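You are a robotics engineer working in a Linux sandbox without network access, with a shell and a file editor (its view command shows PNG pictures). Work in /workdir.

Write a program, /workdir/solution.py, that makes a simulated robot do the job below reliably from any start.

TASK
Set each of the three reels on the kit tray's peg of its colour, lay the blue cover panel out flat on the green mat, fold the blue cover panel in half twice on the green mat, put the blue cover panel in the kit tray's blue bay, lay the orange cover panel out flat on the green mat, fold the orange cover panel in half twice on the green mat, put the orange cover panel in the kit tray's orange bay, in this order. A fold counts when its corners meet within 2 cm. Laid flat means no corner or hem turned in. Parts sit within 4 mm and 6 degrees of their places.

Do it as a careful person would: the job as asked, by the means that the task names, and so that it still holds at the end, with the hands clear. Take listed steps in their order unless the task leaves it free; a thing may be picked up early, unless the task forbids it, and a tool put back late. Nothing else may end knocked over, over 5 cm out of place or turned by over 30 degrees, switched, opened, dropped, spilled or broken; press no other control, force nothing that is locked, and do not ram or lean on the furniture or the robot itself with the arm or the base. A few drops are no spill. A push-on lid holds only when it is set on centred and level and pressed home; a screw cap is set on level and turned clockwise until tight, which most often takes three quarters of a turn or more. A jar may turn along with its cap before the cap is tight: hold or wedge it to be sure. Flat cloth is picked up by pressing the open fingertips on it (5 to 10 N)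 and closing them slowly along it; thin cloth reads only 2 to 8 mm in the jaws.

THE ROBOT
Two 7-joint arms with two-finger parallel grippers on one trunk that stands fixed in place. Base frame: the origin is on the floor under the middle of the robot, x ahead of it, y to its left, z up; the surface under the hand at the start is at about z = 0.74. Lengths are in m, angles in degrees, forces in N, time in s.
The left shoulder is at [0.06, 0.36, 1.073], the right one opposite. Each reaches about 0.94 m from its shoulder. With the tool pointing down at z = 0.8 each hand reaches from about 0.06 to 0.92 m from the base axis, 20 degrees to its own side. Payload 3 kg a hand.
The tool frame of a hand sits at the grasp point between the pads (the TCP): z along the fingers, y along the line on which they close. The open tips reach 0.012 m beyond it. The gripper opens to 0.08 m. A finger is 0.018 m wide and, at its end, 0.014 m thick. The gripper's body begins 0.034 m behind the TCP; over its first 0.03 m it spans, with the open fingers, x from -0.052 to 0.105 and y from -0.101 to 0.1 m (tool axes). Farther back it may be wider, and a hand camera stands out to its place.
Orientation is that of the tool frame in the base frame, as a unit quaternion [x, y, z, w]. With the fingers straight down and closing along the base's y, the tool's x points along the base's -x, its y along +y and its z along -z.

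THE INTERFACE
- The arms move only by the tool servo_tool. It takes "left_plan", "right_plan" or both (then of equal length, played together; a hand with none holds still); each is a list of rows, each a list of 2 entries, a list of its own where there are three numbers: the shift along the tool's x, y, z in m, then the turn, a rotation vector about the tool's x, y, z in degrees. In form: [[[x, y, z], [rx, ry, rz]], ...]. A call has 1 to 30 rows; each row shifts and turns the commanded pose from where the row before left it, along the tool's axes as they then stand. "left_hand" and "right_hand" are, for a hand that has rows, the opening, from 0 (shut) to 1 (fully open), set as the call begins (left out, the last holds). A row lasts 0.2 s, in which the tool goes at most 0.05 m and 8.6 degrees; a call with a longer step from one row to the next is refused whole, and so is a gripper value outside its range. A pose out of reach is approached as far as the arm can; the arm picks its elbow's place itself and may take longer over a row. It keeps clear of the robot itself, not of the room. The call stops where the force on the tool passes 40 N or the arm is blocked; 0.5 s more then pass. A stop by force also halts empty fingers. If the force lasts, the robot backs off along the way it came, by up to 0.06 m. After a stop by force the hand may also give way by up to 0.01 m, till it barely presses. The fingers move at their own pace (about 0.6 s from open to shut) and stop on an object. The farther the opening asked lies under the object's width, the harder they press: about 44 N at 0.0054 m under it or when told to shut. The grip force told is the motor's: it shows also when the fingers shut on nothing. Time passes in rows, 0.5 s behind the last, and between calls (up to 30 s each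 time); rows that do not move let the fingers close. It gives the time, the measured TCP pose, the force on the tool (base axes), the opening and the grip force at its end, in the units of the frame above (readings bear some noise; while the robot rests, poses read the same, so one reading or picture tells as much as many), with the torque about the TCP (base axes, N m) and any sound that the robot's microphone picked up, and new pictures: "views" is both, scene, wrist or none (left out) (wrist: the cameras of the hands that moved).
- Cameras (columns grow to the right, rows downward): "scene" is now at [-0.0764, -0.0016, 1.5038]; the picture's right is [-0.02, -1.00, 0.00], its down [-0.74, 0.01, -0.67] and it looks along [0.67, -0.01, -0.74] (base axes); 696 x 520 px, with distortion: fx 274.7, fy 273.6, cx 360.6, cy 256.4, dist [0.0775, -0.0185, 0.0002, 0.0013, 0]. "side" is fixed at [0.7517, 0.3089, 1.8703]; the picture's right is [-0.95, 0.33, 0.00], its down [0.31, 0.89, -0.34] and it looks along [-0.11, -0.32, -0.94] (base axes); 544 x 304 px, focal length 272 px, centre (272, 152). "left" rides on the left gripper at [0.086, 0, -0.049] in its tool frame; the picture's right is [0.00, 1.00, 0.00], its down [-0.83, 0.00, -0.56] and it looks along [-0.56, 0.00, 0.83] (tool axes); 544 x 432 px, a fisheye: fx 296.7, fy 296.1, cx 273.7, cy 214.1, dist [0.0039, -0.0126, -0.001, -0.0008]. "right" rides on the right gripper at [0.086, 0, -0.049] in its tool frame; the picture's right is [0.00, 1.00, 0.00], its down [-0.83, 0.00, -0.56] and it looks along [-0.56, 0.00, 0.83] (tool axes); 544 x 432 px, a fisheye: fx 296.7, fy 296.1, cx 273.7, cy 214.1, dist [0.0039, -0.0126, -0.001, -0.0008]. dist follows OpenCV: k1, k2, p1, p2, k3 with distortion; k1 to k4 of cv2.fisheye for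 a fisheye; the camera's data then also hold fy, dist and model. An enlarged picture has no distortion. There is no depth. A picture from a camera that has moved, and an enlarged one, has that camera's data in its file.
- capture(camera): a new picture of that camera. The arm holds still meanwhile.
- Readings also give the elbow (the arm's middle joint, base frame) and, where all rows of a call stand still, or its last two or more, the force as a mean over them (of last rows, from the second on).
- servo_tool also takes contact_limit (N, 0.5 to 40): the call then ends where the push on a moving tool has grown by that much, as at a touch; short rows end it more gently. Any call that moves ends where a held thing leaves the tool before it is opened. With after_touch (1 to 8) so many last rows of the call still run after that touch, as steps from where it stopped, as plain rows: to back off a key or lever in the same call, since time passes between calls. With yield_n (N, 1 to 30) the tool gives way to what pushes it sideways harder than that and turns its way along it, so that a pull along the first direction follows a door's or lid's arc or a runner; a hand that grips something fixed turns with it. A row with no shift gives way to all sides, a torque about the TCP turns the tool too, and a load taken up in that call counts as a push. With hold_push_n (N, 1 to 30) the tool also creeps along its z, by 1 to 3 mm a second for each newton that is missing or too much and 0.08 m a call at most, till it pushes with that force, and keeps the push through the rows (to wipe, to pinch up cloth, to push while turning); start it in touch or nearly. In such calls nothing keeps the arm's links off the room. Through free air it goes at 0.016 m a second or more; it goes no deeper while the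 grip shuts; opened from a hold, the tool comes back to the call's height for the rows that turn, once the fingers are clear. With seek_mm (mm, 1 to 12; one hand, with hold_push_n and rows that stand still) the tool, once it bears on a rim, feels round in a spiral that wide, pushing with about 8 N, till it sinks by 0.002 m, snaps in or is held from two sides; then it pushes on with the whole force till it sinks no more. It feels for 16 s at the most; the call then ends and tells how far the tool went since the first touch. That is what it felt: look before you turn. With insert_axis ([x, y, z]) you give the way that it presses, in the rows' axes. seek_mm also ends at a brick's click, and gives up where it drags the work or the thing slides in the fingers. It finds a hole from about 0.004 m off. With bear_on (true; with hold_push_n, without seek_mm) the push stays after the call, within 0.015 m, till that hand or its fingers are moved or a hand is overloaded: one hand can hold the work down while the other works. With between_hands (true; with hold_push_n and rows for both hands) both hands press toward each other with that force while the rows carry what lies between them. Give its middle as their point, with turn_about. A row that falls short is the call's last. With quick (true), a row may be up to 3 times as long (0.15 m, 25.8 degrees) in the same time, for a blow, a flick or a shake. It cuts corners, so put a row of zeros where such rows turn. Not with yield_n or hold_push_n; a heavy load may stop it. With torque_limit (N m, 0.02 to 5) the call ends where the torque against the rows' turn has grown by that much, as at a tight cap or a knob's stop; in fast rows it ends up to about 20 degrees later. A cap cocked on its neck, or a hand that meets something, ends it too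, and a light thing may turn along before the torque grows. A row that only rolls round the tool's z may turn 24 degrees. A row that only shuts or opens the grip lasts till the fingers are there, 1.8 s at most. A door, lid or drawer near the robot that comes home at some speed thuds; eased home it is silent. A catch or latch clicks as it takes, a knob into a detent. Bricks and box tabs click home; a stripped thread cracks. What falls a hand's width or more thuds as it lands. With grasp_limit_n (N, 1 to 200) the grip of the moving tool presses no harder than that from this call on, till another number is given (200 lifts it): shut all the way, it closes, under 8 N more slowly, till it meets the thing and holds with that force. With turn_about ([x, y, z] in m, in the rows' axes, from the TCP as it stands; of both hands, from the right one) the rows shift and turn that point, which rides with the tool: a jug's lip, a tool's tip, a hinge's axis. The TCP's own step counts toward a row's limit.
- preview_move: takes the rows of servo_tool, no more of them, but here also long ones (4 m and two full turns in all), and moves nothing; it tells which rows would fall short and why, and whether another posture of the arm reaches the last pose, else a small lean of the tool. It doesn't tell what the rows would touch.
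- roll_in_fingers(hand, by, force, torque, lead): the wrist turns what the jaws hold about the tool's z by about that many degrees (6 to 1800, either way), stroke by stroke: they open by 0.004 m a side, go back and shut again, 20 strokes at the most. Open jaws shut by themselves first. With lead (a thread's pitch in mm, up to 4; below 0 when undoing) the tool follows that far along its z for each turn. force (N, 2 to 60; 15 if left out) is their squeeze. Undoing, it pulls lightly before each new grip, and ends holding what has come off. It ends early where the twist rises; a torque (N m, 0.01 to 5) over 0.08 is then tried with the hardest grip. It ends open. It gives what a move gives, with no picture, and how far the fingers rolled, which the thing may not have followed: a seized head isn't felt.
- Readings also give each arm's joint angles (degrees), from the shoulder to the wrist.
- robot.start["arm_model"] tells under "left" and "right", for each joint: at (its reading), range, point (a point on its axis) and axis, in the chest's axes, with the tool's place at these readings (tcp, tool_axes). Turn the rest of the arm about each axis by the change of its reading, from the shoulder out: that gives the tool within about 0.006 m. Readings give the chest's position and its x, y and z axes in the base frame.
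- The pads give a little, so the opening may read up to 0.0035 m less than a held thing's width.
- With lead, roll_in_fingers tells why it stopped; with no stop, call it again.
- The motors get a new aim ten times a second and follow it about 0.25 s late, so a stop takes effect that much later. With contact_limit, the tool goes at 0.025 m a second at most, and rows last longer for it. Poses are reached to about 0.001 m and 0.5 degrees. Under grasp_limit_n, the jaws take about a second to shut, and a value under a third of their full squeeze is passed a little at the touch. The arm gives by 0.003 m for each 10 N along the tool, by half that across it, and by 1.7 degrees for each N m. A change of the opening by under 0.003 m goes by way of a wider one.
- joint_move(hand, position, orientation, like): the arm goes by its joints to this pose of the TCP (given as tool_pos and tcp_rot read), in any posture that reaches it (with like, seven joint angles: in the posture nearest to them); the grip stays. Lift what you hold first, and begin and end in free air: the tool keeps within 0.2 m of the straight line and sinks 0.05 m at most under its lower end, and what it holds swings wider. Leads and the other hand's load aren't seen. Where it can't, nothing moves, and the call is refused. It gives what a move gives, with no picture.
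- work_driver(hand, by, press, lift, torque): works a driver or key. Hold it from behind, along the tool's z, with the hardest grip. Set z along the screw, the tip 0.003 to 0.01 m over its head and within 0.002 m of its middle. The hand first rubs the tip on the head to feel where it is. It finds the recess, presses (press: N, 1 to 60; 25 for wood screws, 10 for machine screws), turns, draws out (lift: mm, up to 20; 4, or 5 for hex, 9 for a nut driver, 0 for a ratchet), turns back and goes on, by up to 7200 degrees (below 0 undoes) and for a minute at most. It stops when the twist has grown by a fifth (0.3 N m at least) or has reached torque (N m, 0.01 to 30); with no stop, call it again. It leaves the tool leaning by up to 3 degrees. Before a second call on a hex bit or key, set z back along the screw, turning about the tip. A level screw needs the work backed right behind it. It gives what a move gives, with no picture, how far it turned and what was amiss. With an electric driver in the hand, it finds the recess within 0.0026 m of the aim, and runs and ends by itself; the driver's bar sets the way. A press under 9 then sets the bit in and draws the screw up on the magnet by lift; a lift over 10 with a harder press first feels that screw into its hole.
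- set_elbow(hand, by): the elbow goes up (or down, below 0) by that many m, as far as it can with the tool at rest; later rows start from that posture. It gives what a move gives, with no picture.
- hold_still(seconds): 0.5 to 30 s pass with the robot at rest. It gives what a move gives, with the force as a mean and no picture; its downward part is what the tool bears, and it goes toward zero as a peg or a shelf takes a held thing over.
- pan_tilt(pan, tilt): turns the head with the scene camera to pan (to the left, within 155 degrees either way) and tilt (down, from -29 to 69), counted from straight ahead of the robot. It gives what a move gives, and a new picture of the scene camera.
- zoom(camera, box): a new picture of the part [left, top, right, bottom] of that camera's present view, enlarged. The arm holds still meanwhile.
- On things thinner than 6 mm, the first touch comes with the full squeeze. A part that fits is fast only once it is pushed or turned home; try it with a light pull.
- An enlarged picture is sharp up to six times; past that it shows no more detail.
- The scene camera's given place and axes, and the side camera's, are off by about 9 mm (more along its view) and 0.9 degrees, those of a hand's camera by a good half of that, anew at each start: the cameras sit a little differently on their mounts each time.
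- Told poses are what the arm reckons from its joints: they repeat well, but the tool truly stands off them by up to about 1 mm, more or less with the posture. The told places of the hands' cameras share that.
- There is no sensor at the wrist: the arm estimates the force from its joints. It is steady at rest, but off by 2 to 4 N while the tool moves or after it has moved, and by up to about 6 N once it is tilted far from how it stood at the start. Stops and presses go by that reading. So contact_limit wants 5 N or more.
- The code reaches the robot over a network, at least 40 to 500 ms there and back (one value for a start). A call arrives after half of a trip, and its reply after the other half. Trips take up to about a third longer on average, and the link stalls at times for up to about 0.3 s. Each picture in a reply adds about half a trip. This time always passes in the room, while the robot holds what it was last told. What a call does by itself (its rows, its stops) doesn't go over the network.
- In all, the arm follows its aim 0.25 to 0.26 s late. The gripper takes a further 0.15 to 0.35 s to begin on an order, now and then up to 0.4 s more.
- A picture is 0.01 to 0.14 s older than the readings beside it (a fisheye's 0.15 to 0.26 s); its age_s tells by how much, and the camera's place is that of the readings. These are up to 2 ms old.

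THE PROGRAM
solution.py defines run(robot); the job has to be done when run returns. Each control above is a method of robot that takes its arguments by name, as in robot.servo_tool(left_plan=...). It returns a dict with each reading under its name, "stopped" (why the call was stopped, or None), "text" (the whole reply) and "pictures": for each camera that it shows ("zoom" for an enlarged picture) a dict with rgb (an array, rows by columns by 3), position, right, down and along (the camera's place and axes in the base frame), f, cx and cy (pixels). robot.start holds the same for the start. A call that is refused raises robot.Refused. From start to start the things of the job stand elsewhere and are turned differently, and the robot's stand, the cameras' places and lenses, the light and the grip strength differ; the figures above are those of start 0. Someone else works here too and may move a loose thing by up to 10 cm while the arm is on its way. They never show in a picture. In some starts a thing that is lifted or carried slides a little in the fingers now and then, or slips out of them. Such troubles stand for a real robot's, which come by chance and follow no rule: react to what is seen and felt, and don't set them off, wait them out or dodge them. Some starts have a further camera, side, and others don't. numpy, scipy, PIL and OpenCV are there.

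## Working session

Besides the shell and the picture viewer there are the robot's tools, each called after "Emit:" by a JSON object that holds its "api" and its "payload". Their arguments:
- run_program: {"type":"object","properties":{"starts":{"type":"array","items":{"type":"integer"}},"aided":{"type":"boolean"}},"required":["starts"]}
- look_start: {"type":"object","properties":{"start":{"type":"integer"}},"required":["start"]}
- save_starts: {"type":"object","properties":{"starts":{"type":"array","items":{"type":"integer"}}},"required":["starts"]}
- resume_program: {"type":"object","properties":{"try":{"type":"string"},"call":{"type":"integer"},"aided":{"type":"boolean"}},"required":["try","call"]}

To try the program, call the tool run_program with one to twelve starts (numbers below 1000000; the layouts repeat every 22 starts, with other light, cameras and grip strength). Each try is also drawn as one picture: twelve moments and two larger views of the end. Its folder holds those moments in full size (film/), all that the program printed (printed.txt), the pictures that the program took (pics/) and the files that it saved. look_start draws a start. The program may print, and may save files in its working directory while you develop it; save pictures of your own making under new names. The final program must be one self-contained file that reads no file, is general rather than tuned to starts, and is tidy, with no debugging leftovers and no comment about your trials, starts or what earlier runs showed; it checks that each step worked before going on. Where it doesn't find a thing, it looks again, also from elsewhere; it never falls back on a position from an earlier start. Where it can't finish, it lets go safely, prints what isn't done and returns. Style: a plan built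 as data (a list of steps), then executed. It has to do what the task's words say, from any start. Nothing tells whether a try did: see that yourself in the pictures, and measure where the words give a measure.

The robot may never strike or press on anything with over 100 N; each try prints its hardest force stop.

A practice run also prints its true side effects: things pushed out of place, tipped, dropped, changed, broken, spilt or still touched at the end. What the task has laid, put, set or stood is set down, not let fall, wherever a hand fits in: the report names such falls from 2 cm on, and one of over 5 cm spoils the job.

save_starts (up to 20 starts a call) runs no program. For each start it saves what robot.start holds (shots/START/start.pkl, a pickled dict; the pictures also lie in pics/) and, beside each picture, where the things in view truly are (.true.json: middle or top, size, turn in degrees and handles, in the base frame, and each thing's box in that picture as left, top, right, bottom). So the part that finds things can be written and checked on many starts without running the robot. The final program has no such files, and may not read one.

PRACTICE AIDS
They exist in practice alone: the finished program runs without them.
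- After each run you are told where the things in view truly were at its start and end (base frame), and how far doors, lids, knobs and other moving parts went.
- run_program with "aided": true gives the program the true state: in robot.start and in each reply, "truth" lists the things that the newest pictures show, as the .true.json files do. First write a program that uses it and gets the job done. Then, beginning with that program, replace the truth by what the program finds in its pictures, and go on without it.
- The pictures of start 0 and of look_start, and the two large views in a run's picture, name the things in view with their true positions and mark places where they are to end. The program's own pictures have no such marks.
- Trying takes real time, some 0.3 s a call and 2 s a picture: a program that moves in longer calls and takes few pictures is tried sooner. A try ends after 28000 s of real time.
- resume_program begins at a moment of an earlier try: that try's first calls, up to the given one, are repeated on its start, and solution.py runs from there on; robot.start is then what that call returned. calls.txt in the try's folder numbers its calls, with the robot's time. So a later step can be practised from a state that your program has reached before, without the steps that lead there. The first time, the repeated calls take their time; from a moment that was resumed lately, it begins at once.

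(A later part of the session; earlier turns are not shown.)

```bash
cd /workdir && cat src/g_cloth.py src/z_plan.py
```

```text
def see_panel(bench, colour, whole_table=True, hint=0.0):
    """The panel's outline by the head camera: anywhere left of the tray, or more exactly on the mat."""
    low, high = (bench.mat - (0.25, 0.24), bench.table[1]) if whole_table else (bench.mat - 0.22, bench.mat + 0.22)
    sheet = find_sheet(bench.eyes.head(low, high), colour, low, high, hint)
    if sheet is None:
        raise Trouble(f'the {colour} panel is not to be seen')
    return sheet.by_three_corners() if whole_table else sheet


def see_from_above(bench, colour, xy, hint):
    """The outline of a folded panel, free of the error that its thickness causes in a slanting view."""
    yaw = wrap(hint + 90, easy_yaw('right', xy), 180)
    xy = SHOULDER['right'] + unit(xy - SHOULDER['right']) * min(reach('right', xy), 0.7)
    sheet = find_sheet(bench.eyes.above('right', xy, 0.28, yaw), colour, xy - 0.24, xy + 0.24, hint, MAT_Z + 0.003)
    if sheet is None:
        raise Trouble(f'the {colour} panel is not to be seen')
    return sheet


def sink(arms, depths, rows):
    return arms.play({hand: np.linspace(arms.at(hand), raised(arms.at(hand), -depth), rows + 1) for hand, depth in depths.items()}, rest=2)


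def press(arms, touches, jaws, force):
    """Sets the open fingertips down in the poses where they just touch, and loads them with that force."""
    arms.move({hand: [raised(q, 0.05), raised(q, 0.02)] for hand, q in touches.items()}, jaws=jaws)
    for _ in range(6):
        arms.move({hand: [raised(q, 0.007), raised(q, 0.002)] for hand, q in touches.items()})
        stopped = sink(arms, {hand: arms.at(hand)[2] - q[2] + force * GIVE for hand, q in touches.items()}, 5)
        for _ in range(2):
            if not stopped and any(abs(arms.push(hand) - force) > 2.8 for hand in touches):
                stopped = sink(arms, {hand: np.clip((force - arms.push(hand)) * GIVE, -0.001, 0.002) for hand in touches}, 2)
        if not stopped:
            return
    raise Trouble('the fingertips do not come to rest on the cloth')


def slide(bench, sheet, goal, turn, beyond=0.0):
    """Presses two fingertips on a flat panel, as far ahead as can be, and draws it along. Tells whether there was a way."""
    arms, shift, things = bench.arms, goal - sheet.middle, bench.obstacles()
    ahead = heading(shift)
    follow = lambda xy: np.array([sheet.middle + s * shift + turned(xy - sheet.middle, s * turn) for s in np.linspace(0, 1, 9)])
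    options = []
    for x, y, yaw in itertools.product(np.arange(-0.15, 0.151, 0.01), np.arange(-0.15, 0.151, 0.01), (0, 90)):
        spot = sheet.middle + turned((x, y), sheet.yaw)
        off = turned(spot - sheet.middle, -ahead) - (min(0.17, 0.06 + 2 * length(shift)), 0)
        options.append((length(off * (1, 2)) + 0.03 * abs(towards(sheet.yaw + yaw + 90) @ towards(ahead)), spot, sheet.yaw + yaw))
    best = (np.inf, None, None)
    for cost, spot, yaw in sorted(options, key=lambda option: option[0]):
        if cost > best[0]:
            break
        tips = [spot + side * 0.047 * towards(yaw + 90) for side in (1, -1)]
        tracks = np.concatenate([follow(tip) for tip in tips])
        level = bench.on_mat(tracks)
        if (level.min() < 0.011 and level.max() > -0.011 or tracks[:, 0].min() < max(beyond, bench.table[0, 0] + 0.02)
                or min(map(sheet.inside, tips)) < 0.015):
            continue
        for hand, half, pitch in itertools.product(HANDS, (0, 180), (0, 20)):
            z = bench.floor(tips[0]) + tip_height(pitch) + LAYER
            way = [pose(xy, z, yaw + half + turn * i / 8, pitch) for i, xy in enumerate(follow(spot))]
            reaches = [reach(hand, wrist(q)) for q in way[::4]]
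            outward = level.min() > 0 and reaches[-1] > reaches[0]
            extra = max(0, 0.56 - min(reaches)) * (3 if outward else 0.3) + twist(hand, way[4]) / 1e4 + pitch / 500
            if (cost + extra < best[0] and max(reaches) < REACH and max(twist(hand, q) for q in way) < 140
                    and min(clearance(q, things) for q in way) > 0.008):
                best = cost + extra, hand, way
    _, hand, way = best
    if hand is None:
        return False
    arms.alone(hand, raised(way[0], 0.105), jaws=0.08, elbows_out=True)
    press(arms, {hand: way[0]}, 0.08, 6)
    arms.glide({hand: [pose(way[-1], arms.at(hand)[2], *way[-1][3:])]}, step=0.012, turn=3, hold_push_n=7)
    arms.park([hand])
    return True


def bring(bench, sheet, goal, turn=None, beyond=0.0):
    """Slides the panel to that place, or as much of the way as the hands can. Unless a turn is given, it ends square to the mat."""
    if turn is None:
        across, along = np.linalg.norm(np.diff(sheet.corners[:3], axis=0), axis=1)
        turn = wrap(-sheet.yaw + 90 * (across > along + 0.03), 0, 180)
    if not any(slide(bench, sheet, sheet.middle + share * (goal - sheet.middle), share * turn, beyond) for share in (1, 0.7, 0.4)):
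        raise Trouble('there is no way to slide the panel')


def pinch(bench, touches, jaws=0.055, force=8):
    """Gathers a pleat of one layer between the fingertips."""
    arms = bench.arms
    press(arms, touches, jaws, force)
    bench.picked.update(touches)
    arms.wait(touches, 1, jaws=0, grasp_limit_n=1.5 * force)
    arms.wait(touches, 2, jaws=0, grasp_limit_n=200)
    if not all(0.0008 < arms.width(hand) < 0.007 for hand in touches):
        raise Trouble('the fingers did not get hold of the cloth')


def draw_onto_mat(bench, sheet):
    """Turns up the middle of the edge that lies along the mat, and draws the panel over the mat's rim by it."""
    arms = bench.arms
    edge = sheet.edge(sheet.middle, -90)
    hand = 'right' if reach('right', edge) < REACH else 'left'
    hold = Hold(edge, sheet.yaw + 90, sheet.yaw, 0, TABLE_Z)
    peel(bench, {hand: hold}, PEEL_SINGLE, 0.044)
    end = Hold(bench.mat + PANEL_AT - (0, PANEL[1] / 2), 90, 0, 0)
    arms.go(hand, hold.pose(0.024, 0.016), hold.pose(-0.07, 0.016), step=0.01)
    arms.go(hand, end.pose(0.07, 0.015), end.pose(0.02, 0.006, 10), step=0.02)
    arms.wait([hand], 1, jaws=0.008)
    bench.picked.clear()
    arms.go(hand, end.pose(0.012, 0.010, 5), end.pose(-0.003, 0.02), step=0.008, jaws=0.035)
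    arms.park()


def set_aside(bench, colour):
    """Slides a panel off the other one and away. If its near corner lies on the mat, it stays there, to lead it back over the rim."""
    for _ in range(3):
        sheet = see_panel(bench, colour)
        if (sheet.rim - bench.mat)[:, 0].min() > 0.127:
            return
        turn = np.clip(sheet.yaw, -12, -6) - sheet.yaw
        corner = bench.mat + (0.141, 0.155 if bench.on_mat(sheet.corners[0]) > 0.004 else 0.23)
        bring(bench, sheet, corner + turned(sheet.middle - sheet.corners[0], turn), turn, bench.mat[0] + 0.10)


def lay_flat(bench, colour):
    """Draws the panel from its place on the table onto the mat, till it lies there open and square.
    Its leading edge would tuck under at the mat's rim, so it is lifted over unless it lies on the mat already."""
    mat = bench.mat
    bench.arms.park()
    if colour == 'blue':
        set_aside(bench, 'orange')
    for _ in range(10):
        sheet = see_panel(bench, colour)
        x, y = sheet.middle - mat
        if bench.on_mat(sheet.rim).min() > -0.016:
            if not see_panel(bench, colour, whole_table=False).is_flat():
                raise Trouble(f'the {colour} panel does not lie open')
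            return
        if bench.on_mat(sheet.rim).max() < 0.004 or (sheet.corners[1] - mat)[1] > MAT_HALF[1] + 0.0025:
            if -0.035 < x < 0.002 and bench.on_mat(sheet.rim).max() < -0.016:
                draw_onto_mat(bench, sheet)
            else:
                bring(bench, sheet, mat + (PANEL_AT[0] - 0.002, 0.405))
        elif abs(x - PANEL_AT[0]) < 0.04 and y < 0.335:
            bring(bench, sheet, mat + PANEL_AT)
        else:
            bring(bench, sheet, mat + (PANEL_AT[0] - 0.008, min(y, 0.315)))
    raise Trouble(f'the {colour} panel does not come onto the mat')


def fold_once(bench, colour):
    """Lifts the panel by both ends of its middle line and lays it down doubled: the crease to the left,
    and the near hem, with both its layers, a little over the table's edge."""
    arms = bench.arms
    arms.park()
    sheet = see_panel(bench, colour, whole_table=False)
    if sheet.area < 0.93 * PANEL.prod():
        raise Trouble(f'the {colour} panel does not lie open')
    recess = sheet.local(sheet.corners[[0, 3]])[:, 0] - sheet.local(sheet.edge(sheet.middle, sheet.yaw + 180))[0]
    aims = np.array([-0.001, 0.001]) - 0.001 * np.sign(recess.mean())
    near, far = (sheet.edge(sheet.middle + aim * towards(sheet.yaw + 90), sheet.yaw + way) - PINCH_INSET[hand] * towards(sheet.yaw + way)
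                 for hand, way, aim in zip(HANDS, (180, 0), aims))
    middle, half, line = (near + far) / 2, length(far - near) / 2, heading(far - near)

    def hands(xy, z, yaw):
        return {hand: pose(xy - SIDE[hand] * half * towards(yaw), z + tip_height(pitch), yaw + 180, pitch) for hand, pitch in PINCH_PITCH.items()}

    arms.travel(hands(middle, 0.856, line), jaws=TUNE['jaws'], elbows_out=True)
    pinch(bench, hands(middle, MAT_Z + LAYER, line), TUNE['jaws'])
    slant = -float(np.clip(heading((PANEL[1] / 2, recess.max() + 0.002)), 0, 6))
    end = np.array([bench.table[0, 0] - TUNE['over'] + PINCH_INSET['left'] + half, bench.handy + PANEL[1] / 4])
    stages = [hands(middle, 0.7865, line)] + [hands(end + y * towards(slant - 90), z, slant) for y, z in
                                            ((0.07, 0.9015), (0.21, 0.9065), (0.17, 0.8715), (0.04, 0.7665), (0, 0.7515))]
    arms.lift(HANDS, 0.78, step=0.025)
    arms.move({hand: [stage[hand] for stage in stages] for hand in HANDS}, step=0.025)
    bench.let_go(HANDS, jaws=0.06)
    arms.park()
    bench.cloth = see_from_above(bench, colour, end - (0, PANEL[1] / 4), 0)
    if not 0.45 < bench.cloth.area / PANEL.prod() < 0.56:
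        raise Trouble('the first fold is poor')


def peel(bench, holds, way, jaws):
    """One finger of each hand pushes the edge up and over, with all its layers; then the other finger shuts on it."""
    arms = bench.arms
    poses = lambda spot, gap: {hand: hold.pose(*spot, gap) for hand, hold in holds.items()}
    touches = poses(way[0], jaws)
    arms.park([hand for hand in HANDS if hand not in holds])
    arms.travel({hand: raised(q, 0.11) for hand, q in touches.items()}, jaws=jaws, elbows_out=True)
    press(arms, touches, jaws, 4)
    sunk = {hand: arms.at(hand)[2] - q[2] for hand, q in touches.items()}
    for spot in way[1:]:
        arms.glide({hand: [raised(q, sunk[hand] * (spot[1] == 0))] for hand, q in poses(spot, jaws).items()}, step=0.004, turn=4)
    shut_on(bench, holds, way[-1], jaws)


def shut_on(bench, holds, spot, jaws):
    """The inner finger of each hand shuts on the outer one, which stays where it is."""
    arms = bench.arms
    poses = lambda gap: {hand: hold.pose(*spot, gap) for hand, hold in holds.items()}
    bench.picked.update(poses(0))
    for gap in jaws * np.array([0.75, 0.5, 0.25, 0]):
        arms.play({hand: [poses(gap + jaws / 4)[hand], q] for hand, q in poses(gap).items()}, rest=1, jaws=gap, grasp_limit_n=200)
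    arms.wait(holds, 2, jaws=0)
    if not all(0.0008 < arms.width(hand) < 0.008 for hand in holds):
        raise Trouble('the fingers did not get hold of the cloth')


def take_hem(bench, holds, overhangs):
    """One finger of each hand goes under the hem that hangs over the table's edge and lifts it into the jaws."""
    arms = bench.arms
    lean, deep = (22, 0.019) if bench.table[0, 0] > 0.28 else (19, 0.017)
    ways = {}
    for hand, hold in holds.items():
        touch = min(-0.004, (deep - 0.003) * math.tan(math.radians(lean)) - overhangs[hand])
        spots = [(0.06, 0.03), (touch - 0.016, 0.02), (touch - 0.016, -deep), (touch, -deep), (min(-0.004, touch + 0.005), -0.010),
                 (-0.003, -0.002), (TUNE['clamp'] / 2 - 0.001, 0.005), (TUNE['clamp'], TUNE['up'])]
        ways[hand] = [hold.pose(*spot, lean, 0.08) for spot in spots]
    ahead = max(0.03, 0.37 - bench.table[0, 0])
    arms.travel({hand: raised(hold.pose(ahead, 0.10, 10, 0.08), 0, (0, 0.05 * SIDE[hand])) for hand, hold in holds.items()},
                jaws=0.08, elbows_out=True)
    arms.move({hand: way[:3] for hand, way in ways.items()}, step=0.025, rest=1)
    arms.move({hand: way[3:] for hand, way in ways.items()}, step=0.005, rest=1)
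    shut_on(bench, holds, (TUNE['clamp'], TUNE['up'], lean), 0.08)
    lead(arms, holds, (0.03, 0.04, 15), (0.08, 0.10, 5), step=0.025)
    bench.picked.update({hand: hold.pose(0.16, 0.015) for hand, hold in holds.items()})


def lead(arms, holds, *spots, **options):
    """Moves the hands, in step, through spots that are counted from their holds."""
    arms.move({hand: [hold.pose(*spot) for spot in spots] for hand, hold in holds.items()}, rest=1, **options)


def release_hem(bench, holds, jaws):
    """Opens the leaning jaws and backs them off, so that the hem falls outward and lies flat."""
    lead(bench.arms, holds, (0, 0.011, 18), jaws=0.009)
    lead(bench.arms, holds, (-0.004, 0.015, 12), (-0.018, 0.030, 5), step=0.008, jaws=jaws)
    bench.picked.clear()
    lead(bench.arms, holds, (-0.018, 0.06, 0), (0.08, 0.13, 0))


def nearest_tip(sheet):
    """The corner of an outline that points at the robot."""
    return sheet.rim[sheet.rim[:, 0] < sheet.rim[:, 0].min() + 0.003].mean(0) - (0.0015, 0)


def see_tip(bench, colour, aim):
    """Where the corner that was laid at that aim really lies."""
    low, high = aim - (0.05, 0.13), aim + 0.13
    sheet = find_sheet(bench.eyes.head(low, high), colour, low, high, z=TABLE_Z)
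    return aim if sheet is None or length(nearest_tip(sheet) - aim) > 0.03 else nearest_tip(sheet)


def fold_again(bench, colour):
    """Lifts the doubled panel by its near hem, trails it back onto the mat aslant, and folds the held hem onto the free one.
    All four corners then lie together, a little over the table's edge."""
    arms, sheet, rim = bench.arms, bench.cloth, bench.table[0, 0]
    near, far = sheet.corners[:2]
    holds = side_by_side(np.array([rim, near[1] + 0.021 + SPAN / 2]), 0, TABLE_Z)
    grips = {hand: turned(hold.edge - near, -heading(far - near)) for hand, hold in holds.items()}
    aim = bench.stack_at
    aslant = lambda tip, share: {hand: Hold(tip + turned((share * (grip[0] + TUNE['end']), grip[1]), SKEW), SKEW, SKEW - 90 * SIDE[hand],
                                            SPLAY, TABLE_Z) for hand, grip in grips.items()}
    take_hem(bench, holds, {hand: rim - sheet.edge(hold.edge + (0.05, 0), 180)[0] for hand, hold in holds.items()})
    arms.raise_elbow('right', 0.03)
    aside = aim[1] - near[1]
    lead(arms, holds, (0.13, 0.19, 0, 0, 0.4 * aside), (0.15, 0.29, -10, 0, 0.9 * aside), step=0.025)
    lead(arms, aslant(aim, 0), (-0.015, 0.28, -15), step=0.02, turn=5)
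    lead(arms, aslant(aim, 0), (-0.005, 0.24, -15), (0.05, 0.205, -15), (0.115, 0.163, -12), (0.17, 0.121, -10), (0.21, 0.082, -8), step=0.02)
    lands = aslant(see_tip(bench, colour, aim) + turned((0, TUNE['side']), SKEW), 1)
    lead(arms, lands, (0.13, 0.118, 0), (0.078, 0.084, 5), (0.025, 0.036, 12), step=0.015)
    lead(arms, lands, (0.008, 0.017, 16), (0, 0.011, 18), step=0.012)
    release_hem(bench, lands, 0.035)
    bench.cloth = see_from_above(bench, colour, aim + (0.11, 0), SKEW)
    if not 0.21 < bench.cloth.area / PANEL.prod() < 0.3:
        raise Trouble('the second fold is poor')


def stow(bench, colour):
    """Takes the folded panel by its four corners and trails it into its bay along the diagonal."""
    arms, packet, rim = bench.arms, bench.cloth, bench.table[0, 0]
    tip = nearest_tip(packet)
    pick = Hold(np.array([rim, tip[1]]), 0, 90, 0, TABLE_Z)
    drop = bay_hold(bench, bench.tray, colour, rim - tip[0] + TUNE['flap'], -packet.yaw)
    free = length(PANEL / 2) - (rim - tip[0] + TUNE['flap'])
    arms.park(['left'])
    take_hem(bench, {'right': pick}, {'right': rim - tip[0]})
    arms.raise_elbow('right', 0.2)
    arms.go('right', pick.pose(0.14, 0.23), pick.pose(0.14, 0.30), drop.pose(free - 0.005, 0.30), step=0.025, turn=6, rest=3)
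    lead(arms, {'right': drop}, *[(along * free, up * free + 0.011, lean) for along, up, lean in TRAIL], step=0.015)
    release_hem(bench, {'right': drop}, 0.022)
    bench.stowed.add(colour)
    bench.cloth = see_from_above(bench, colour, bench.tray.place((0, BAY_AT[colour])), bench.tray.yaw + 90)


def make_plan():
    """The job as a list of steps: what is to be done, by which function, with which arguments."""
    plan = [('find the mat', Bench.find_mat, ())]
    plan += [(f'set reel {number} of {len(REELS)} on its peg', set_reel, ()) for number in range(1, len(REELS) + 1)]
    for colour in ('blue', 'orange'):
        plan += [(f'make room for the {colour} panel', place_tray, (colour,)),
                 (f'lay the {colour} panel out flat on the mat', lay_flat, (colour,)),
                 (f'fold the {colour} panel in half', fold_once, (colour,)),
                 (f'fold the {colour} panel in half again', fold_again, (colour,)),
                 (f'have the {colour} bay within reach', place_tray, (colour,)),
                 (f'put the {colour} panel in its bay', stow, (colour,))]
    return plan + [('put the tray back', return_tray, ())]


def carry_out(bench, name, action, arguments, attempts=6):
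    for _ in range(attempts):
        try:
            action(bench, *arguments)
            return True
        except Trouble as trouble:
            print(f'{name}: {trouble}')
            bench.recover()
    return False


def run(robot):
    bench = Bench(robot)
    plan = make_plan()
    for number, step in enumerate(plan):
        if not carry_out(bench, *step):
            print('Not done:', '; '.join(name for name, _, _ in plan[number:]))
            break
    else:
        print('The job is done.')
    carry_out(bench, 'clear the hands', lambda b: b.arms.park(), (), 2)
```

```bash
cd /workdir && cat src/e_reels.py src/f_tray.py; cat dev/mock.py dev/z4.py dev/v.py dev/num.py dev/hook.py
```

```text
def spot_reels(bench):
    """Looks the table over for the reels that are not on their pegs yet."""
    view = bench.overview()
    bench.reels = {}
    for colour in REELS.keys() - bench.mounted:
        xy = find_reel(view, colour, *bench.table, TABLE_Z + 0.001)
        if xy is not None:
            bench.reels[colour] = xy
    return view


def grip_depth(colour):
    return 0.16 * REELS[colour][1]


def grasp_reel(bench, hand, colour, grip):
    arms = bench.arms
    if arms.feel(hand, grip):
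        raise Trouble(f'the hand met something on its way to the {colour} reel')
    arms.wait([hand], 3, jaws=0, grasp_limit_n=200)
    if not -0.009 < arms.width(hand) - 2 * REELS[colour][0] < 0.005:
        raise Trouble(f'the jaws missed the {colour} reel')
    bench.picked[hand] = arms.at(hand)
    return arms.at(hand)


def take_reel(bench, hand, colour, grip):
    """Hovers, finds the reel anew with the hand's camera and shuts the jaws round its top."""
    arms, back = bench.arms, -attitude(grip).apply((0, 0, 1))[:2]
    arms.alone(hand, raised(grip, 0.105, 0.08 * back), jaws=0.08)
    xy = find_reel(bench.eyes.camera(hand), colour, grip[:2] - 0.025, grip[:2] + 0.025, bench.floor(grip))
    if xy is None:
        raise Trouble(f'the {colour} reel is no longer where it was')
    grip = pose(xy, *grip[2:])
    arms.go(hand, raised(grip, 0.032, 0.02 * back))
    return grasp_reel(bench, hand, colour, grip)


def free_spot(bench, view, colour, now, fits):
    """A place for a reel, clear of everything else, near where it is now and within the right hand's easy reach."""
    chart = Chart(view, *bench.table, MAT_Z, 0.01)
    cloth = cv2.dilate(chart.opened(chart.mask('blue') | chart.mask('orange'), 0.08), chart.disc(0.10))
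    things = bench.obstacles(without=colour)[:, :2]
    spots = chart.xy[6:-6, 6:-6][cloth[6:-6, 6:-6] == 0]
    for xy in sorted(spots, key=lambda xy: length(xy - now) + 10 * max(0, reach('right', xy) - REACH + 0.02)):
        if (reach('right', xy) > 0.4 and abs(bench.on_mat(xy)) > 0.032 and bench.tray.gap(xy) > 0
                and np.linalg.norm(things - xy, axis=1).min() > 0.07 and fits(xy)):
            return xy
    raise Trouble('there is no free place on the table')


def fetch_reel(bench, view, colour):
    """Brings a far reel nearer, with the fingers stretched out toward it."""
    arms, xy, height = bench.arms, bench.reels[colour], REELS[colour][1]
    hand = 'right' if reach('right', xy) < max(0.86, reach('left', xy)) else 'left'
    out = heading(xy - SHOULDER[hand])
    pitch = float(np.interp(reach(hand, xy), [REACH, 0.83, 0.87, 0.90], [10, 25, 38, 50]))
    things = bench.obstacles(without=colour)
    grip = max((pose(xy, bench.floor(xy) + height - 0.011, out + 180 + aside, pitch) for aside in (0, -12, 12, -24, 24)),
               key=lambda q: min(clearance(q, things), 0.012) - (twist(hand, q) > 150))
    spot = free_spot(bench, view, colour, xy, lambda to: reach(hand, to) < max(REACH, reach(hand, xy) - 0.01)
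                     and reach('right', to) < reach('right', xy) - 0.02 and clearance(pose(to, *grip[2:]), things) > 0.008)
    grip = take_reel(bench, hand, colour, grip)
    down = pose(spot, grip[2] + bench.floor(spot) - bench.floor(grip), *grip[3:])
    direct = all(np.linalg.norm(things[:, :2] - q[:2], axis=1).min() > 0.06 and clearance(raised(q, 0.012), things) > 0.01
                 for q in np.linspace(grip, down, 12))
    over = 0.015 if direct else 0.09
    arms.go(hand, raised(grip, over, -0.015 * towards(out)), raised(down, over), raised(down, 0.012), step=0.03)
    arms.feel(hand, raised(down, -0.001))
    bench.let_go([hand])
    bench.reels[colour] = spot


def stand_reel(bench, view, colour, xy):
    """Takes a reel that lies on its side, tips it up by tilting the hand, and stands it on a free place."""
    arms, (radius, height), things = bench.arms, REELS[colour], bench.obstacles()
    hand = 'right' if reach('right', xy) < max(REACH, reach('left', xy)) else 'left'
    over = SHOULDER[hand] + unit(xy - SHOULDER[hand]) * min(reach(hand, xy), REACH)
    seen = find_lying(bench.eyes.above(hand, over, 0.21, easy_yaw(hand, xy) + 135 * (reach(hand, xy) > 0.6) * -SIDE[hand]),
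                      colour, xy - 0.08, xy + 0.08, bench.tray)
    if seen is None:
        raise Trouble(f'the {colour} reel is no longer where it lay')
    xy, axis = seen
    jaws = 2 * radius + 0.018
    grip = max((pose(xy - 0.008 * towards(yaw), bench.floor(xy) + radius + up, yaw, pitch, roll) for yaw, pitch, roll, up in
                itertools.product((axis, axis + 180), (-20, -10), (0, 12, -12, 24, -24), (0.002, 0.008, 0.014, 0.021))),
               key=lambda q: min(clearance(q, things, jaws), 0.003) - 1e-4 * (q[4] / 2 + abs(q[5]) / 2) - 0.1 * q[2]
               - (twist(hand, q) > 155) - max(0, reach(hand, wrist(q)) - REACH))
    upright = lambda to: pose(to, bench.floor(to) + height / 2 + 0.009, heading(to - SHOULDER[hand]) + 180, 54)
    down = upright(free_spot(bench, view, colour, xy, lambda to: 0.68 < reach(hand, to) < 0.8 and clearance(upright(to), things) > 0.015))
    arms.go(hand, pose(grip, 0.88, *grip[3:]), raised(grip, 0.045), jaws=jaws)
    grip = grasp_reel(bench, hand, colour, grip)
    arms.go(hand, pose(grip, 0.88, *grip[3:]), pose(down, 0.88, down[3]), pose(down, 0.88, *down[3:]), raised(down, 0.02), step=0.03)
    arms.feel(hand, down)
    bench.let_go([hand], z=0.9)


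def mount_reel(bench, colour):
    """Takes an upright reel from above and lowers it over its peg."""
    arms, xy, height = bench.arms, bench.reels[colour], REELS[colour][1]
    below = height - grip_depth(colour)
    yaw = wrap(bench.tray.yaw, easy_yaw('right', bench.tray.middle), 180)
    things = bench.obstacles(without=colour)
    grip = max((pose(xy, bench.floor(xy) + below, easy_yaw('right', xy) + turn) for turn in range(-135, 136, 15)),
               key=lambda q: min(clearance(q, things), 0.02) - 1e-5 * abs(q[3] - yaw))
    grip = take_reel(bench, 'right', colour, grip)
    above = lambda gap: pose(bench.tray.peg(colour), PEG_Z + below + gap, yaw)
    arms.go('right', pose(grip, PEG_Z + below + 0.035, grip[3]), above(0.06), step=0.035)
    if not bench.track_tray(bench.eyes.camera('right')):
        raise Trouble('the tray is no longer where it was')
    arms.go('right', above(0.018))
    seated = above(STRIP_Z - PEG_Z - 0.004)
    for spiral in (6, 10, None):
        arms.feel('right', pose(arms.at('right'), *seated[2:]))
        if arms.at('right')[2] < seated[2] + 0.024:
            break
        if not spiral:
            arms.go('right', above(0.04))
            raise Trouble(f'the {colour} reel does not go over its peg')
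        arms.wait(['right'], 3, hold_push_n=8, seek_mm=spiral)
    bench.let_go(['right'], z=0.90)
    view = bench.eyes.camera('right')
    bench.track_tray(view)
    if not reel_shows(view, colour, bench.tray.peg(colour), STRIP_Z + bench.rise(bench.tray)):
        raise Trouble(f'the {colour} reel does not sit on its peg')
    bench.mounted.add(colour)
    del bench.reels[colour]


def search_reel(bench, colour):
    """Looks for the last loose reel with a hand's camera, behind the tray's walls first. Gives where it lies, unless it stands."""
    places = [bench.tray.place((0, y)) for y in (0.09, -0.09)] + [bench.mat + (x, y) for x in (-0.05, 0.25) for y in (-0.35, 0, 0.35)]
    for xy in places:
        hand = min(HANDS, key=lambda hand: reach(hand, xy))
        over = SHOULDER[hand] + unit(xy - SHOULDER[hand]) * np.clip(reach(hand, xy), 0.45, 0.7)
        view = bench.eyes.above(hand, over, 0.30, heading(over - SHOULDER[hand]) - 90 * SIDE[hand])
        low, high = np.clip([xy - 0.22, xy + 0.22], *bench.table)
        standing = find_reel(view, colour, low, high, MAT_Z, [bench.tray.peg(other) for other in bench.mounted])
        if standing is not None:
            bench.reels[colour] = standing
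            return None
        lying = find_lying(view, colour, low, high, bench.tray)
        if lying:
            return lying
    raise Trouble(f'the {colour} reel is not to be seen')


def set_reel(bench):
    """Sets the nearest of the loose reels on its peg. One that has fallen over is stood up first."""
    view = spot_reels(bench)
    for colour in sorted(REELS.keys() - bench.mounted - bench.reels.keys()):
        lying = find_lying(view, colour, *bench.table, bench.tray) or not bench.reels and search_reel(bench, colour)
        if lying:
            stand_reel(bench, view, colour, lying[0])
            view = spot_reels(bench)
    if not bench.reels:
        raise Trouble('no reel stands on the table')
    colour = min(bench.reels, key=lambda c: reach('right', bench.reels[c]))
    while reach('right', bench.reels[colour]) > REACH:
        fetch_reel(bench, view, colour)
    mount_reel(bench, colour)


class Hold:
    """A hand at an edge of the cloth, steered by the tip of the finger that comes from outside."""

    def __init__(self, edge, inward, yaw, pitch, floor=MAT_Z):
        self.edge, self.inward, self.yaw, self.pitch, self.floor = edge, inward, yaw, pitch, floor

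    def pose(self, along, up, lean=0.0, jaws=0.0, aside=0.0):
        side = np.sign(towards(self.yaw + 90) @ towards(self.inward))
        z = self.floor + up + tip_height(self.pitch) - TIP * math.cos(math.radians(self.pitch))
        q = pose(self.edge + turned((along, aside), self.inward), z, self.yaw, self.pitch, -side * lean)
        q[:3] += attitude(q).apply((0, side * jaws / 2, -TIP))
        return q


def side_by_side(middle, inward, floor=MAT_Z):
    """Both hands' holds along one edge."""
    return {hand: Hold(middle + SIDE[hand] * SPAN / 2 * towards(inward + 90), inward, inward - 90 * SIDE[hand], SPLAY, floor)
            for hand in HANDS}


def bay_hold(bench, tray, colour, flap=0.04, diagonal=-SKEW):
    """Where a hand lets go of a folded panel that it holds that far from the corners, which go to the bay's outer wall."""
    side = np.sign(BAY_AT[colour])
    inward = tray.yaw - 90 * side
    corner = tray.place((0, side * (TRAY_HALF[1] - 0.003))) + turned((0.020, -0.080), inward)
    return Hold(corner + flap * towards(inward + diagonal), inward + diagonal, inward + diagonal + 90, 0, BAY_Z + bench.rise(tray))


def bay_in_reach(bench, tray, colour, margin):
    """Whether the bay is on the tray's far side, where the right hand works freely, but not too far."""
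    hold = bay_hold(bench, tray, colour)
    return (abs(wrap(tray.yaw + 90 * np.sign(BAY_AT[colour]))) < 28 - 400 * margin
            and reach('right', wrist(hold.pose(-0.01, 0, 18))) < REACH + 0.02 - margin)


def mat_is_free(bench, tray, margin):
    """Whether the tray leaves room for an open panel, and for the right hand in both folds."""
    things = bench.obstacles(tray=tray)
    poses = [pose(bench.mat + (0.11, -0.02), 0.757, 180, -8),
             Hold(bench.stack_at, SKEW, SKEW + 90, SPLAY, TABLE_Z).pose(0.21, 0.082, -8),
             side_by_side(np.array([bench.table[0, 0], bench.handy]), 0, TABLE_Z)['right'].pose(-0.02, -0.019, 22, 0.08)]
    return ((np.abs(tray.walls() - bench.mat - PANEL_AT) - PANEL / 2).max(1).min() > 0.012 + margin
            and min(clearance(q, things) for q in poses) > margin)


def tray_stroke(bench, goal, turn, share, spot, out):
    """The tray's poses on its way to the goal, held at that spot of a wall, and how hard that way is.
    It keeps off the room's wall even if it lags, and its low side should neither climb the mat's rim nor twist the grip."""
    start, stages = bench.tray, [bench.tray]
    for s in np.linspace(0, share, 13)[1:]:
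        tray = Tray(start.middle + s * (goal.middle - start.middle), start.yaw + s * turn)
        lagging = [tray.place(spot) + turned(TRAY_HALF * SQUARE - spot, tray.yaw - lag * np.clip(s * turn / 4, -22, 22)) for lag in (0, 0.5, 1)]
        tray.middle[1] += max(0, bench.table[0, 1] + 0.004 - np.min(lagging, (0, 1))[1])
        stages.append(tray)
    low = (TRAY_HALF * SQUARE)[np.argsort(SQUARE @ towards(out))[:2]]
    on_mat = np.array([bench.on_mat(tray.place(np.linspace(*low, 9))).max() > 0 for tray in stages])
    torque = np.mean([turned(stages[-1].place(foot) - stages[-1].place(spot), 90)
                      @ unit(stages[-1].place(foot) - stages[-2].place(foot) + 1e-9) for foot in (*low, -spot)])
    return stages, 4 * np.sum(on_mat[1:] & ~on_mat[:-1]) + 3 * abs(torque) + 5 * (1 - share) + abs(turn) / 400


def best_stroke(bench, goal):
    """By which wall to take the tray, and its poses on the way to the goal, or part of the way if the hand cannot follow."""
    least, options = wrap(goal.yaw - bench.tray.yaw), []
    walls = [((0, np.sign(y) * (TRAY_HALF[1] - 0.0015)), 90 * np.sign(y)) for colour, y in BAY_AT.items() if colour not in bench.stowed]
    walls += [((side * (TRAY_HALF[0] - 0.0015), y), 90 - 90 * side) for side in (1, -1) for y in (-0.165, -0.115, 0.115, 0.165)]
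    turns = {least, wrap(least, -125 * np.sign(least)) if abs(least) > 120 else least}
    for share, turn, (spot, out) in itertools.product((1, 0.5), turns, walls):
        stages, cost = tray_stroke(bench, goal, turn, share, np.array(spot), out)
        options += [(cost, stages, spot, out, half) for half in (90, -90)]
    for _, stages, spot, out, half in sorted(options, key=lambda option: option[0]):
        lead = np.clip(2 * (stages[-1].yaw - stages[0].yaw), -bench.tray_lag, bench.tray_lag) * np.minimum(1, np.arange(13) / 4)
        poses = [pose(tray.place(spot), STRIP_Z - 0.003, tray.yaw + out + half + ahead) for tray, ahead in zip(stages, lead)]
        if all(0.3 < reach('right', q) < REACH and twist('right', q) < 148 for q in poses) and all(
                clearance(q, things[things[:, 2] > 0.78]) > 0.008 for q, things in zip(poses, (bench.obstacles(tray=tray) for tray in stages))):
            return poses, spot, out, half
    raise Trouble('there is no way to move the tray')


def shift_tray(bench, goal):
    """Takes the tray by a wall, lifts that side a little and draws the tray toward the goal."""
    arms = bench.arms
    poses, spot, out, half = best_stroke(bench, goal)
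    arms.alone('right', raised(poses[0], 0.16), jaws=0.02)
    bench.track_tray(bench.eyes.camera('right'))
    grip, outside = pose(bench.tray.place(spot), poses[0][2], bench.tray.yaw + out + half), 0.004 * towards(bench.tray.yaw + out)
    arms.go('right', raised(grip, 0.025, outside))
    if arms.feel('right', raised(grip, 0, outside)):
        raise Trouble("the hand met something at the tray's wall")
    arms.go('right', grip, rest=2, jaws=0, grasp_limit_n=200)
    if not 0.0008 < arms.width('right') < 0.007:
        raise Trouble("the jaws missed the tray's wall")
    arms.glide({'right': [raised(q, 0.007) for q in [grip] + poses[1:]]}, step=0.02, turn=5)
    end = arms.at('right')
    arms.glide({'right': [pose(end, grip[2], end[3])]}, step=0.005)
    bench.let_go(['right'], jaws=arms.width('right') + 0.009)
    yaw = end[3] - out - half
    bench.tray = Tray(end[:2] - turned(spot, yaw), yaw)
    bench.overview()
    bench.tray_lag = min(18.0, abs(wrap(yaw - bench.tray.yaw)))


def place_tray(bench, colour):
    """Unless it suits as it stands, moves the tray to the nearest place that is clear of the mat, with that bay on the far side."""
    suits = lambda tray, margin: bay_in_reach(bench, tray, colour, margin) and mat_is_free(bench, tray, margin)
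    facing = -90 * np.sign(BAY_AT[colour])
    bench.overview()
    for _ in range(6):
        if suits(bench.tray, 0.004):
            return
        turns = (*range(-16, 17, 8), np.clip(wrap(bench.tray.yaw - facing), -19, 19))
        places = [Tray(bench.mat + (x, y), facing + turn) for x, y, turn in
                  itertools.product(np.arange(-0.04, 0.21, 0.01), np.arange(-0.44, -0.15, 0.01), turns)]
        places = sorted((tray for tray in places if np.all(tray.corners() > np.maximum(bench.table[0] + (-0.04, 0.004), (0.26, -1)))),
                        key=bench.tray.apart)
        goal = next((tray for tray in places if suits(tray, 0.018)), None)
        if goal is None:
            break
        shift_tray(bench, goal)
    raise Trouble('the tray does not stand where it is needed')


def return_tray(bench):
    bench.overview()
    for _ in range(4):
        if bench.tray.apart(bench.tray_home) > 0.03:
            shift_tray(bench, bench.tray_home)
    if bench.tray.apart(bench.tray_home) > 0.045:
        raise Trouble('the tray is not back in its place')
# dry run of the cloth steps with ideal kinematics, for all layouts
import os,sys,pickle,time; sys.path.insert(0,'dev')
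exec(open('dev/sol.py').read()); from tab import tr
class R:
    class Refused(Exception): pass
    def __init__(s,st): s.start=st; s.s={k:v for k,v in st.items() if k!='pictures'}; s.log=[]; s.calls=0; s.rows=0
    def servo_tool(s,**k):
        s.calls+=1; s.rows+=max(len(k.get(h+'_plan',[])) for h in HANDS)
        for h in HANDS:
            p=np.array(s.s[h+'_tool_pos']); q=Rotation.from_quat(s.s[h+'_tcp_rot']); m=3 if k.get('quick') else 1
            for d,r in k.get(h+'_plan',[]):
                assert length(d)<=0.05*m and length(r)<=8.6*m,(d,r)
                p=p+q.apply(d); q=q*Rotation.from_rotvec(r,degrees=True)
                yaw=heading(q.as_matrix()[:2,1])-90
                s.log.append((h,reach(h,p-q.apply((0,0,.19))),abs(wrap(yaw-easy_yaw(h,p))),p[2]))
            s.s[h+'_tool_pos']=p; s.s[h+'_tcp_rot']=q.as_quat()
            if h+'_hand' in k: s.s[h+'_gripper_width']=max(0.002,k[h+'_hand']*.08)
            s.s[h+'_ft_force']=[0,0,6]
        return dict(s.s,stopped=None)
    def joint_move(s,hand,position,orientation,like): s.s[hand+'_tool_pos']=position; s.s[hand+'_tcp_rot']=orientation; return dict(s.s,stopped=None)
    def take(s):
        o=' '.join(f"{h[0]}{min(l[1] for l in L):.2f}-{max(l[1] for l in L):.2f}/{max(l[2] for l in L):.0f}" for h in HANDS for L in [[l for l in s.log if l[0]==h and l[3]<1.0]] if L); s.log=[]; return o
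def rect(c,size,yaw=0):
    C=c+turned(np.array(size)/2*SQUARE,yaw); return Sheet(np.concatenate([np.linspace(a,b,200,endpoint=False) for a,b in zip(C,np.roll(C,-1,0))]))
CNT=[0]; _st=shift_tray
def shift_tray(b,g):
    CNT[0]+=1
    if os.environ.get('V'): print('  stroke',np.round((b.tray.middle-b.mat)*100),round(wrap(b.tray.yaw)),'->',np.round((g.middle-b.mat)*100),round(g.yaw))
    _st(b,g)
for n in map(int,sys.argv[1:]) if sys.argv[1:] else range(22):
    d=tr(n); r=R(pickle.load(open(f'shots/{n}/start.pkl','rb'))); b=Bench(r); m=np.array(d['green mat']['top'][:2]); b.eyes.calibrate=lambda rise: m; b.find_mat()
    b.arms.posture=lambda *a: np.zeros(7)
    c=np.array(d['kit tray']['centre'][:2]); o=np.array(d["kit tray's orange bay"]['top'][:2]); b.tray=home=Tray(c,heading(o-c)-90); b.mounted=set(REELS)
    b.overview=lambda: b.arms.park(); b.eyes.camera=lambda h: None; b.track_tray=lambda v: False
    t0=time.time(); b.tray_home=home; out=f"{n} mat {b.mat*100} tray {np.round((home.middle-b.mat)*100)} {wrap(home.yaw):.0f}"; r.take()
    see_panel=lambda b,*a,**k: rect(b.mat+PANEL_AT,PANEL)
    def see_from_above(b,c,xy,hint): b.arms.park(['left']); return rect(xy,SIZES.pop(0))
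    def trayinfo(tag):
        global out
        out+=f" [{tag} {CNT[0]} {np.round((b.tray.middle-b.mat)*100).astype(int)} {wrap(b.tray.yaw):.0f}]"; CNT[0]=0; r.take()
    try:
        for colour in BAY_AT:
            SIZES=[(.292,.172),(.145,.172),(.145,.172),(.145,.172)]
            clear_mat(b,colour); trayinfo('clear')
            fold_once(b,colour); a=r.take(); fold_again(b,colour); f=r.take()
            draw_tray_near(b,colour); trayinfo('near')
            stow(b,colour)
            out+=f' {r.take()}\n   '
        return_tray(b); trayinfo('back')
    except Trouble as e: out+=f' TROUBLE {e}'; CNT[0]=0
    print(out,f'{time.time()-t0:.1f}s',flush=True)


def tell(*a): trace('>>',*a)
def corners(o,yaw):
    C,t=own(DEV['colour']); C=C[[2,3,0,1]] if DEV['colour']=='orange' else C
    D=np.linalg.norm(C[:,None]-C[None],axis=2).max()
    return (f'M{D*1000:.0f} ' if D<.15 else '')+' '.join(mm([*turned(c[:2]-o[:2],-yaw),c[2]-.742]) for c in C)+f" top{t['top_z']*1000-742:.0f} o{t['lies_open']}"
after('see_tip',lambda r,b,c,aim: tell('flat',corners(aim,SKEW),'seen',mm(turned(r-aim,-SKEW))))
def shut_on(bench,holds,spot,jaws):
    o=np.array([bench.table[0,0],bench.mat[1]]); edge=abs(list(holds.values())[0].inward)<1
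    if edge and DEV.get('more'): bench.eyes.camera('right'); tell('open',corners(o,0))
    _shut(bench,holds,spot,jaws)
    if edge: bench.eyes.camera('right'); tell('shut',corners(o,0),'w',*[f'{bench.arms.width(h)*1000:.1f}' for h in holds])
def _ab(r,b,c,xy,hint):
    if hint==SKEW: tell('fold2',corners(b.stack_at,SKEW),'seen',mm(turned(nearest_tip(r)-b.stack_at,-SKEW)),f'{r.yaw:.0f}',mm(r.size))
    elif hint==0: tell('fold1',state(c))
    else:
        inward=b.tray.yaw-90*np.sign(BAY_AT[c]); m=b.tray.place((0,BAY_AT[c]))
        tell('stowed',corners(m,inward),'seen',mm(turned(r.middle-m,-inward)),f'{wrap(r.yaw-inward,0,180):.0f}',mm(r.size),f'{r.area/PANEL.prod():.2f}')
after('see_from_above',_ab)
_rel=release_hem
def release_hem(bench,holds,jaws):
    if len(holds)==1 and DEV.get('more'): bench.eyes.camera('right')
    _rel(bench,holds,jaws)
_re=Arms.raise_elbow
def _re2(self,hand,by):
    p,e=self.at(hand),np.array(self.state[hand+'_elbow']); _re(self,hand,by); tell('elbow',mm(e),'->',mm(self.state[hand+'_elbow']),'tool',mm((self.at(hand)-p)[:3]))
Arms.raise_elbow=_re2
def run(robot):
    bench=Bench(robot); N=DEV['N']=number(robot); DEV['more']=MORE
    TUNE.update(VARIANTS[(ORDER.index(N) if N in ORDER else 0)%len(VARIANTS)]); tell('VARIANT',VARIANTS[(ORDER.index(N) if N in ORDER else 0)%len(VARIANTS)])
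    for name,action,args in make_plan()[:STEPS]:
        if args: DEV['colour']=args[0]
        if not carry_out(bench,name,action,args,1 if action in(fold_again,stow) else 3) and 'reel' not in name: break
    try: bench.arms.park()
    except Trouble: pass
    bench.eyes.head(*bench.table)
ORDER=[1,2,4,5,7,8,10,12,13,14,17,20]; STEPS=10; MORE=True
VARIANTS=[dict(clamp=.007),dict(clamp=.010,up=.013)]


START = {0.4726: 0, 0.5902: 1, 0.4973: 2, 0.604: 3, 0.4666: 4, 0.6206: 5, 0.5028: 6, 0.6357: 7, 0.4763: 8, 0.6134: 9, 0.6061: 10, 0.5906: 11, 0.6506: 12, 0.5061: 13, 0.5463: 14, 0.5122: 15, 0.5319: 16, 0.507: 17, 0.6659: 18, 0.591: 19, 0.5177: 20, 0.5416: 21, 0.5139: 22, 0.4993: 23, 0.6409: 40, 0.5927: 62, 0.5776: 84, 0.5211: 106, 0.5643: 128, 0.5245: 150, 0.6151: 172, 0.6556: 194, 0.5004: 216, 0.5286: 238, 0.554: 260}
def number(robot): return START.get(robot.start['left_tool_pos'][0],0)
def joints(): a=DEV['bench'].arms; return ' '.join(f"{h[0]}{np.round(a.state[h+'_joint angles']).astype(int).tolist()}".replace(' ','') for h in HANDS)
def shot(bench,hands_,tag):
    for hd in hands_: bench.eyes.camera(hd)
    tell(tag,hands(),'|',rel(DEV['colour'],np.array([bench.table[0,0],bench.mat[1]]),0))
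_shut=shut_on
def shut_on(bench,holds,spot,jaws):
    if len(holds)==2: tell('risen',joints())
    _shut(bench,holds,spot,jaws)
    if len(holds)==2: shot(bench,['right'],'shut')
_pinch=pinch
def pinch(bench,touches,*a):
    before=own(DEV['colour'])[0]; _pinch(bench,touches,*a)
    bench.eyes.camera('left'); C,t=own(DEV['colour'])
    tell('gather',' '.join(mm(d[:2]) for d in C-before),'top',mm(t['top_z']-.742))
after('take_hem',lambda r,b,h,o: tell('overhangs',mm(list(o.values()))))


# ---------------- dev hook ----------------
import pickle as _pk, sys as _sys, time as _time
TR={}; LOG=[]; DEV=dict(colour='blue',n=0,t0=_time.time(),bench=None,f=open('trace.txt','w'))
def trace(*a): print(f"[{DEV['n']} t{DEV['bench'].arms.state['time_s']:.0f} w{_time.time()-DEV['t0']:.0f}]",*a,file=DEV['f'],flush=True)
def mm(v): return ','.join(f'{x*1000:.0f}' for x in np.ravel(v))
_call=Arms.call
def _call2(self,control,**k):
    try: r=_call(self,control,**k)
    except Trouble as e: trace('REFUSED',control,k.get('hand'),str(e)[-60:]); raise
    DEV['n']+=1
    if control=='servo_tool': DEV['text']=r.get('text','')
    for t in r.get('truth') or []: TR[t['name']]=t
    if DEV['bench'] and DEV['bench'].mat is not None and 'right_elbow' in r:
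        DEV['ew']=min(DEV.get('ew',9),r['right_elbow'][1]-DEV['bench'].mat[1]+0.62); DEV['ez']=min(DEV.get('ez',9),r['right_elbow'][2])
    if control=='joint_move': trace('jm',k['hand'][0],np.round(r[k['hand']+'_joint angles']).astype(int).tolist(),r[k['hand']+'_elbow'],'err',mm(np.array(k['position'])-r[k['hand']+'_tool_pos']))
    if control=='set_elbow': trace('elbow',k['hand'],f"{k['by']:.2f}",r[k['hand']+'_elbow'])
    who=[f.f_code.co_name for f,_ in __import__('traceback').walk_stack(_sys._getframe())]
    why=[w for w in who if w[0] not in '_<' and w not in('wrapped','call','play','glide','move','go','wait','both')][:3]
    who=[w for w in who if w not in('wrapped','call','play','glide','move','go','wait','_call2','camera','head','above','<lambda>','<genexpr>')][:3]
    if r.get('stopped') and 'feel' not in why: trace('STOP',why[0],r['stopped'][11:80],hands())
    elif 'short' in r.get('text','') : trace('SHORT',why[0],r['text'][max(0,r['text'].index('short')-80):][:200].replace(chr(10),' '))
    if 'hold_push_n' in k and 'slide' in why: trace('slid',hands())
    if control in('capture','zoom'):
        p=dict(list(r['pictures'].values())[0]); f=f"my_{DEV['n']:03d}_{who[0]}.png"; cv2.imwrite(f,p.pop('rgb')[...,::-1]); b=DEV['bench']
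        LOG.append(dict(n=DEV['n'],tag=who,file=f,cam=k['camera'],pic=p,truth=r.get('truth'),errors=b.eyes.errors,mat=b.mat,state={k:v for k,v in self.state.items() if k.endswith(('_pos','_rot','_width'))}))
        _pk.dump(LOG,open('log.pkl','wb'))
    return r
Arms.call=_call2
_init=Bench.__init__
def _init2(self,robot): _init(self,robot); DEV['bench']=self
Bench.__init__=_init2
def own(colour):
    t=TR.get(colour+' cover panel'); return (np.array(t['own_corners']),t) if t else (None,None)
def state(colour,yaw=0):
    C,t=own(colour)
    if C is None: return ''
    b=DEV['bench']; D=np.linalg.norm(C[:,None]-C[None],axis=2); top=f"top{t['top_z']*1000-742:.0f}"
    if D.max()<0.09:
        m=C.mean(0); return f"Q MAX {D.max()*1000:.0f} "+' '.join(mm([*turned(c[:2]-m[:2],-yaw),c[2]-0.742]) for c in C)+' '+top
    if D[0,1]<0.07 and D[2,3]<0.07:
        if colour=='orange': C=C[[2,3,0,1]]
        u=heading(C[2]-C[1]); return f"H near {mm(turned((C[0]-C[1])[:2],-u))} far {mm(turned((C[3]-C[2])[:2],-u))} ang {u:.1f} {top}"
    return f"F open {t['lies_open']} "+' '.join(mm(c-[*b.mat,0.742]) for c in C)+f" {top}"
def after(name,fn,owner=None):
    old=getattr(owner,name) if owner else globals()[name]
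    def wrapped(*a,**k):
        try: r=old(*a,**k)
        except Trouble as e: trace(name,'TROUBLE',e,hands()); raise
        fn(r,*a,**k); return r
    setattr(owner,name,wrapped) if owner else globals().__setitem__(name,wrapped)
def sh(s): b=DEV['bench']; return f"@{mm(s.middle-b.mat)} yaw {s.yaw:.1f} size {mm(s.size)} area {s.area/PANEL.prod():.3f}"
def hands(): a=DEV['bench'].arms; return ' '.join(f"{h[0]}:{mm(a.at(h)[:3]-[*DEV['bench'].mat,.742])} y{a.at(h)[3]:.0f} r{reach(h,a.at(h)):.2f} F{a.push(h):.0f} w{a.width(h)*1000:.1f}" for h in HANDS if a.at(h)[2]<0.9)
after('see_panel',lambda r,b,c,*a,**k: trace('see',c,sh(r),'diag',mm(np.linalg.norm(r.corners[:2]-r.corners[2:],axis=1)),'|',state(c)))
def _above(r,b,c,xy,hint):
    trace('above',c,sh(r),'|',state(c,r.yaw if hint==0 else hint))
after("see_from_above",_above)
after('press',lambda r,*a,**k: trace('press',hands(),'j6',[round(DEV['bench'].arms.state[h+'_joint angles'][5]) for h in a[1]]))
after('pinch',lambda r,*a,**k: trace('pinch',hands()))
def _peeled(r,b,holds,*a):
    for hd in holds: b.eyes.camera(hd)
    trace('peel',hands(),'|',rel(DEV['colour'],list(holds.values())[0].edge,list(holds.values())[0].inward))
def rel(colour,o,yaw):
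    C,t=own(colour); return '' if C is None else ' '.join(mm([*turned(c[:2]-o[:2],-yaw),c[2]-.742]) for c in C)
after('peel',_peeled)
after('draw_onto_mat',lambda r,*a: trace('lifted'))
after('slide',lambda r,b,s,g,t,*a,**k: trace('slide',r,'to',mm(g-b.mat),f'{t:.0f}'))
after('take_reel',lambda r,b,h,c,g: trace('take',c,hands()))
after('mount_reel',lambda r,b,c: trace('mounted',c))
after('shift_tray',lambda r,b,g: trace('tray',mm(b.tray.middle-b.mat),f'{b.tray.yaw:.0f} goal',mm(g.middle-b.mat),f'{g.yaw:.0f}'))
after('best_stroke',lambda r,b,g: trace('stroke',mm(r[1]),f'turn {r[0][-1][3]-r[0][0][3]:.0f} lag {b.tray_lag:.0f}'))
def _done(r,b,name,*a): trace('==',name,r,f"elbow-wall {DEV.pop('ew',0):.2f} elbowz {DEV.pop('ez',0):.2f}")
after('carry_out',_done)

_move=Arms.move
def _move2(self,goals,**k):
    try: _move(self,goals,**k)
    except Trouble as e: trace('MOVE',e,hands(),DEV['text'][:420].replace(chr(10),' '),[(self.state[h+'_joint angles'],self.state[h+'_elbow']) for h in goals]); raise
Arms.move=_move2
```

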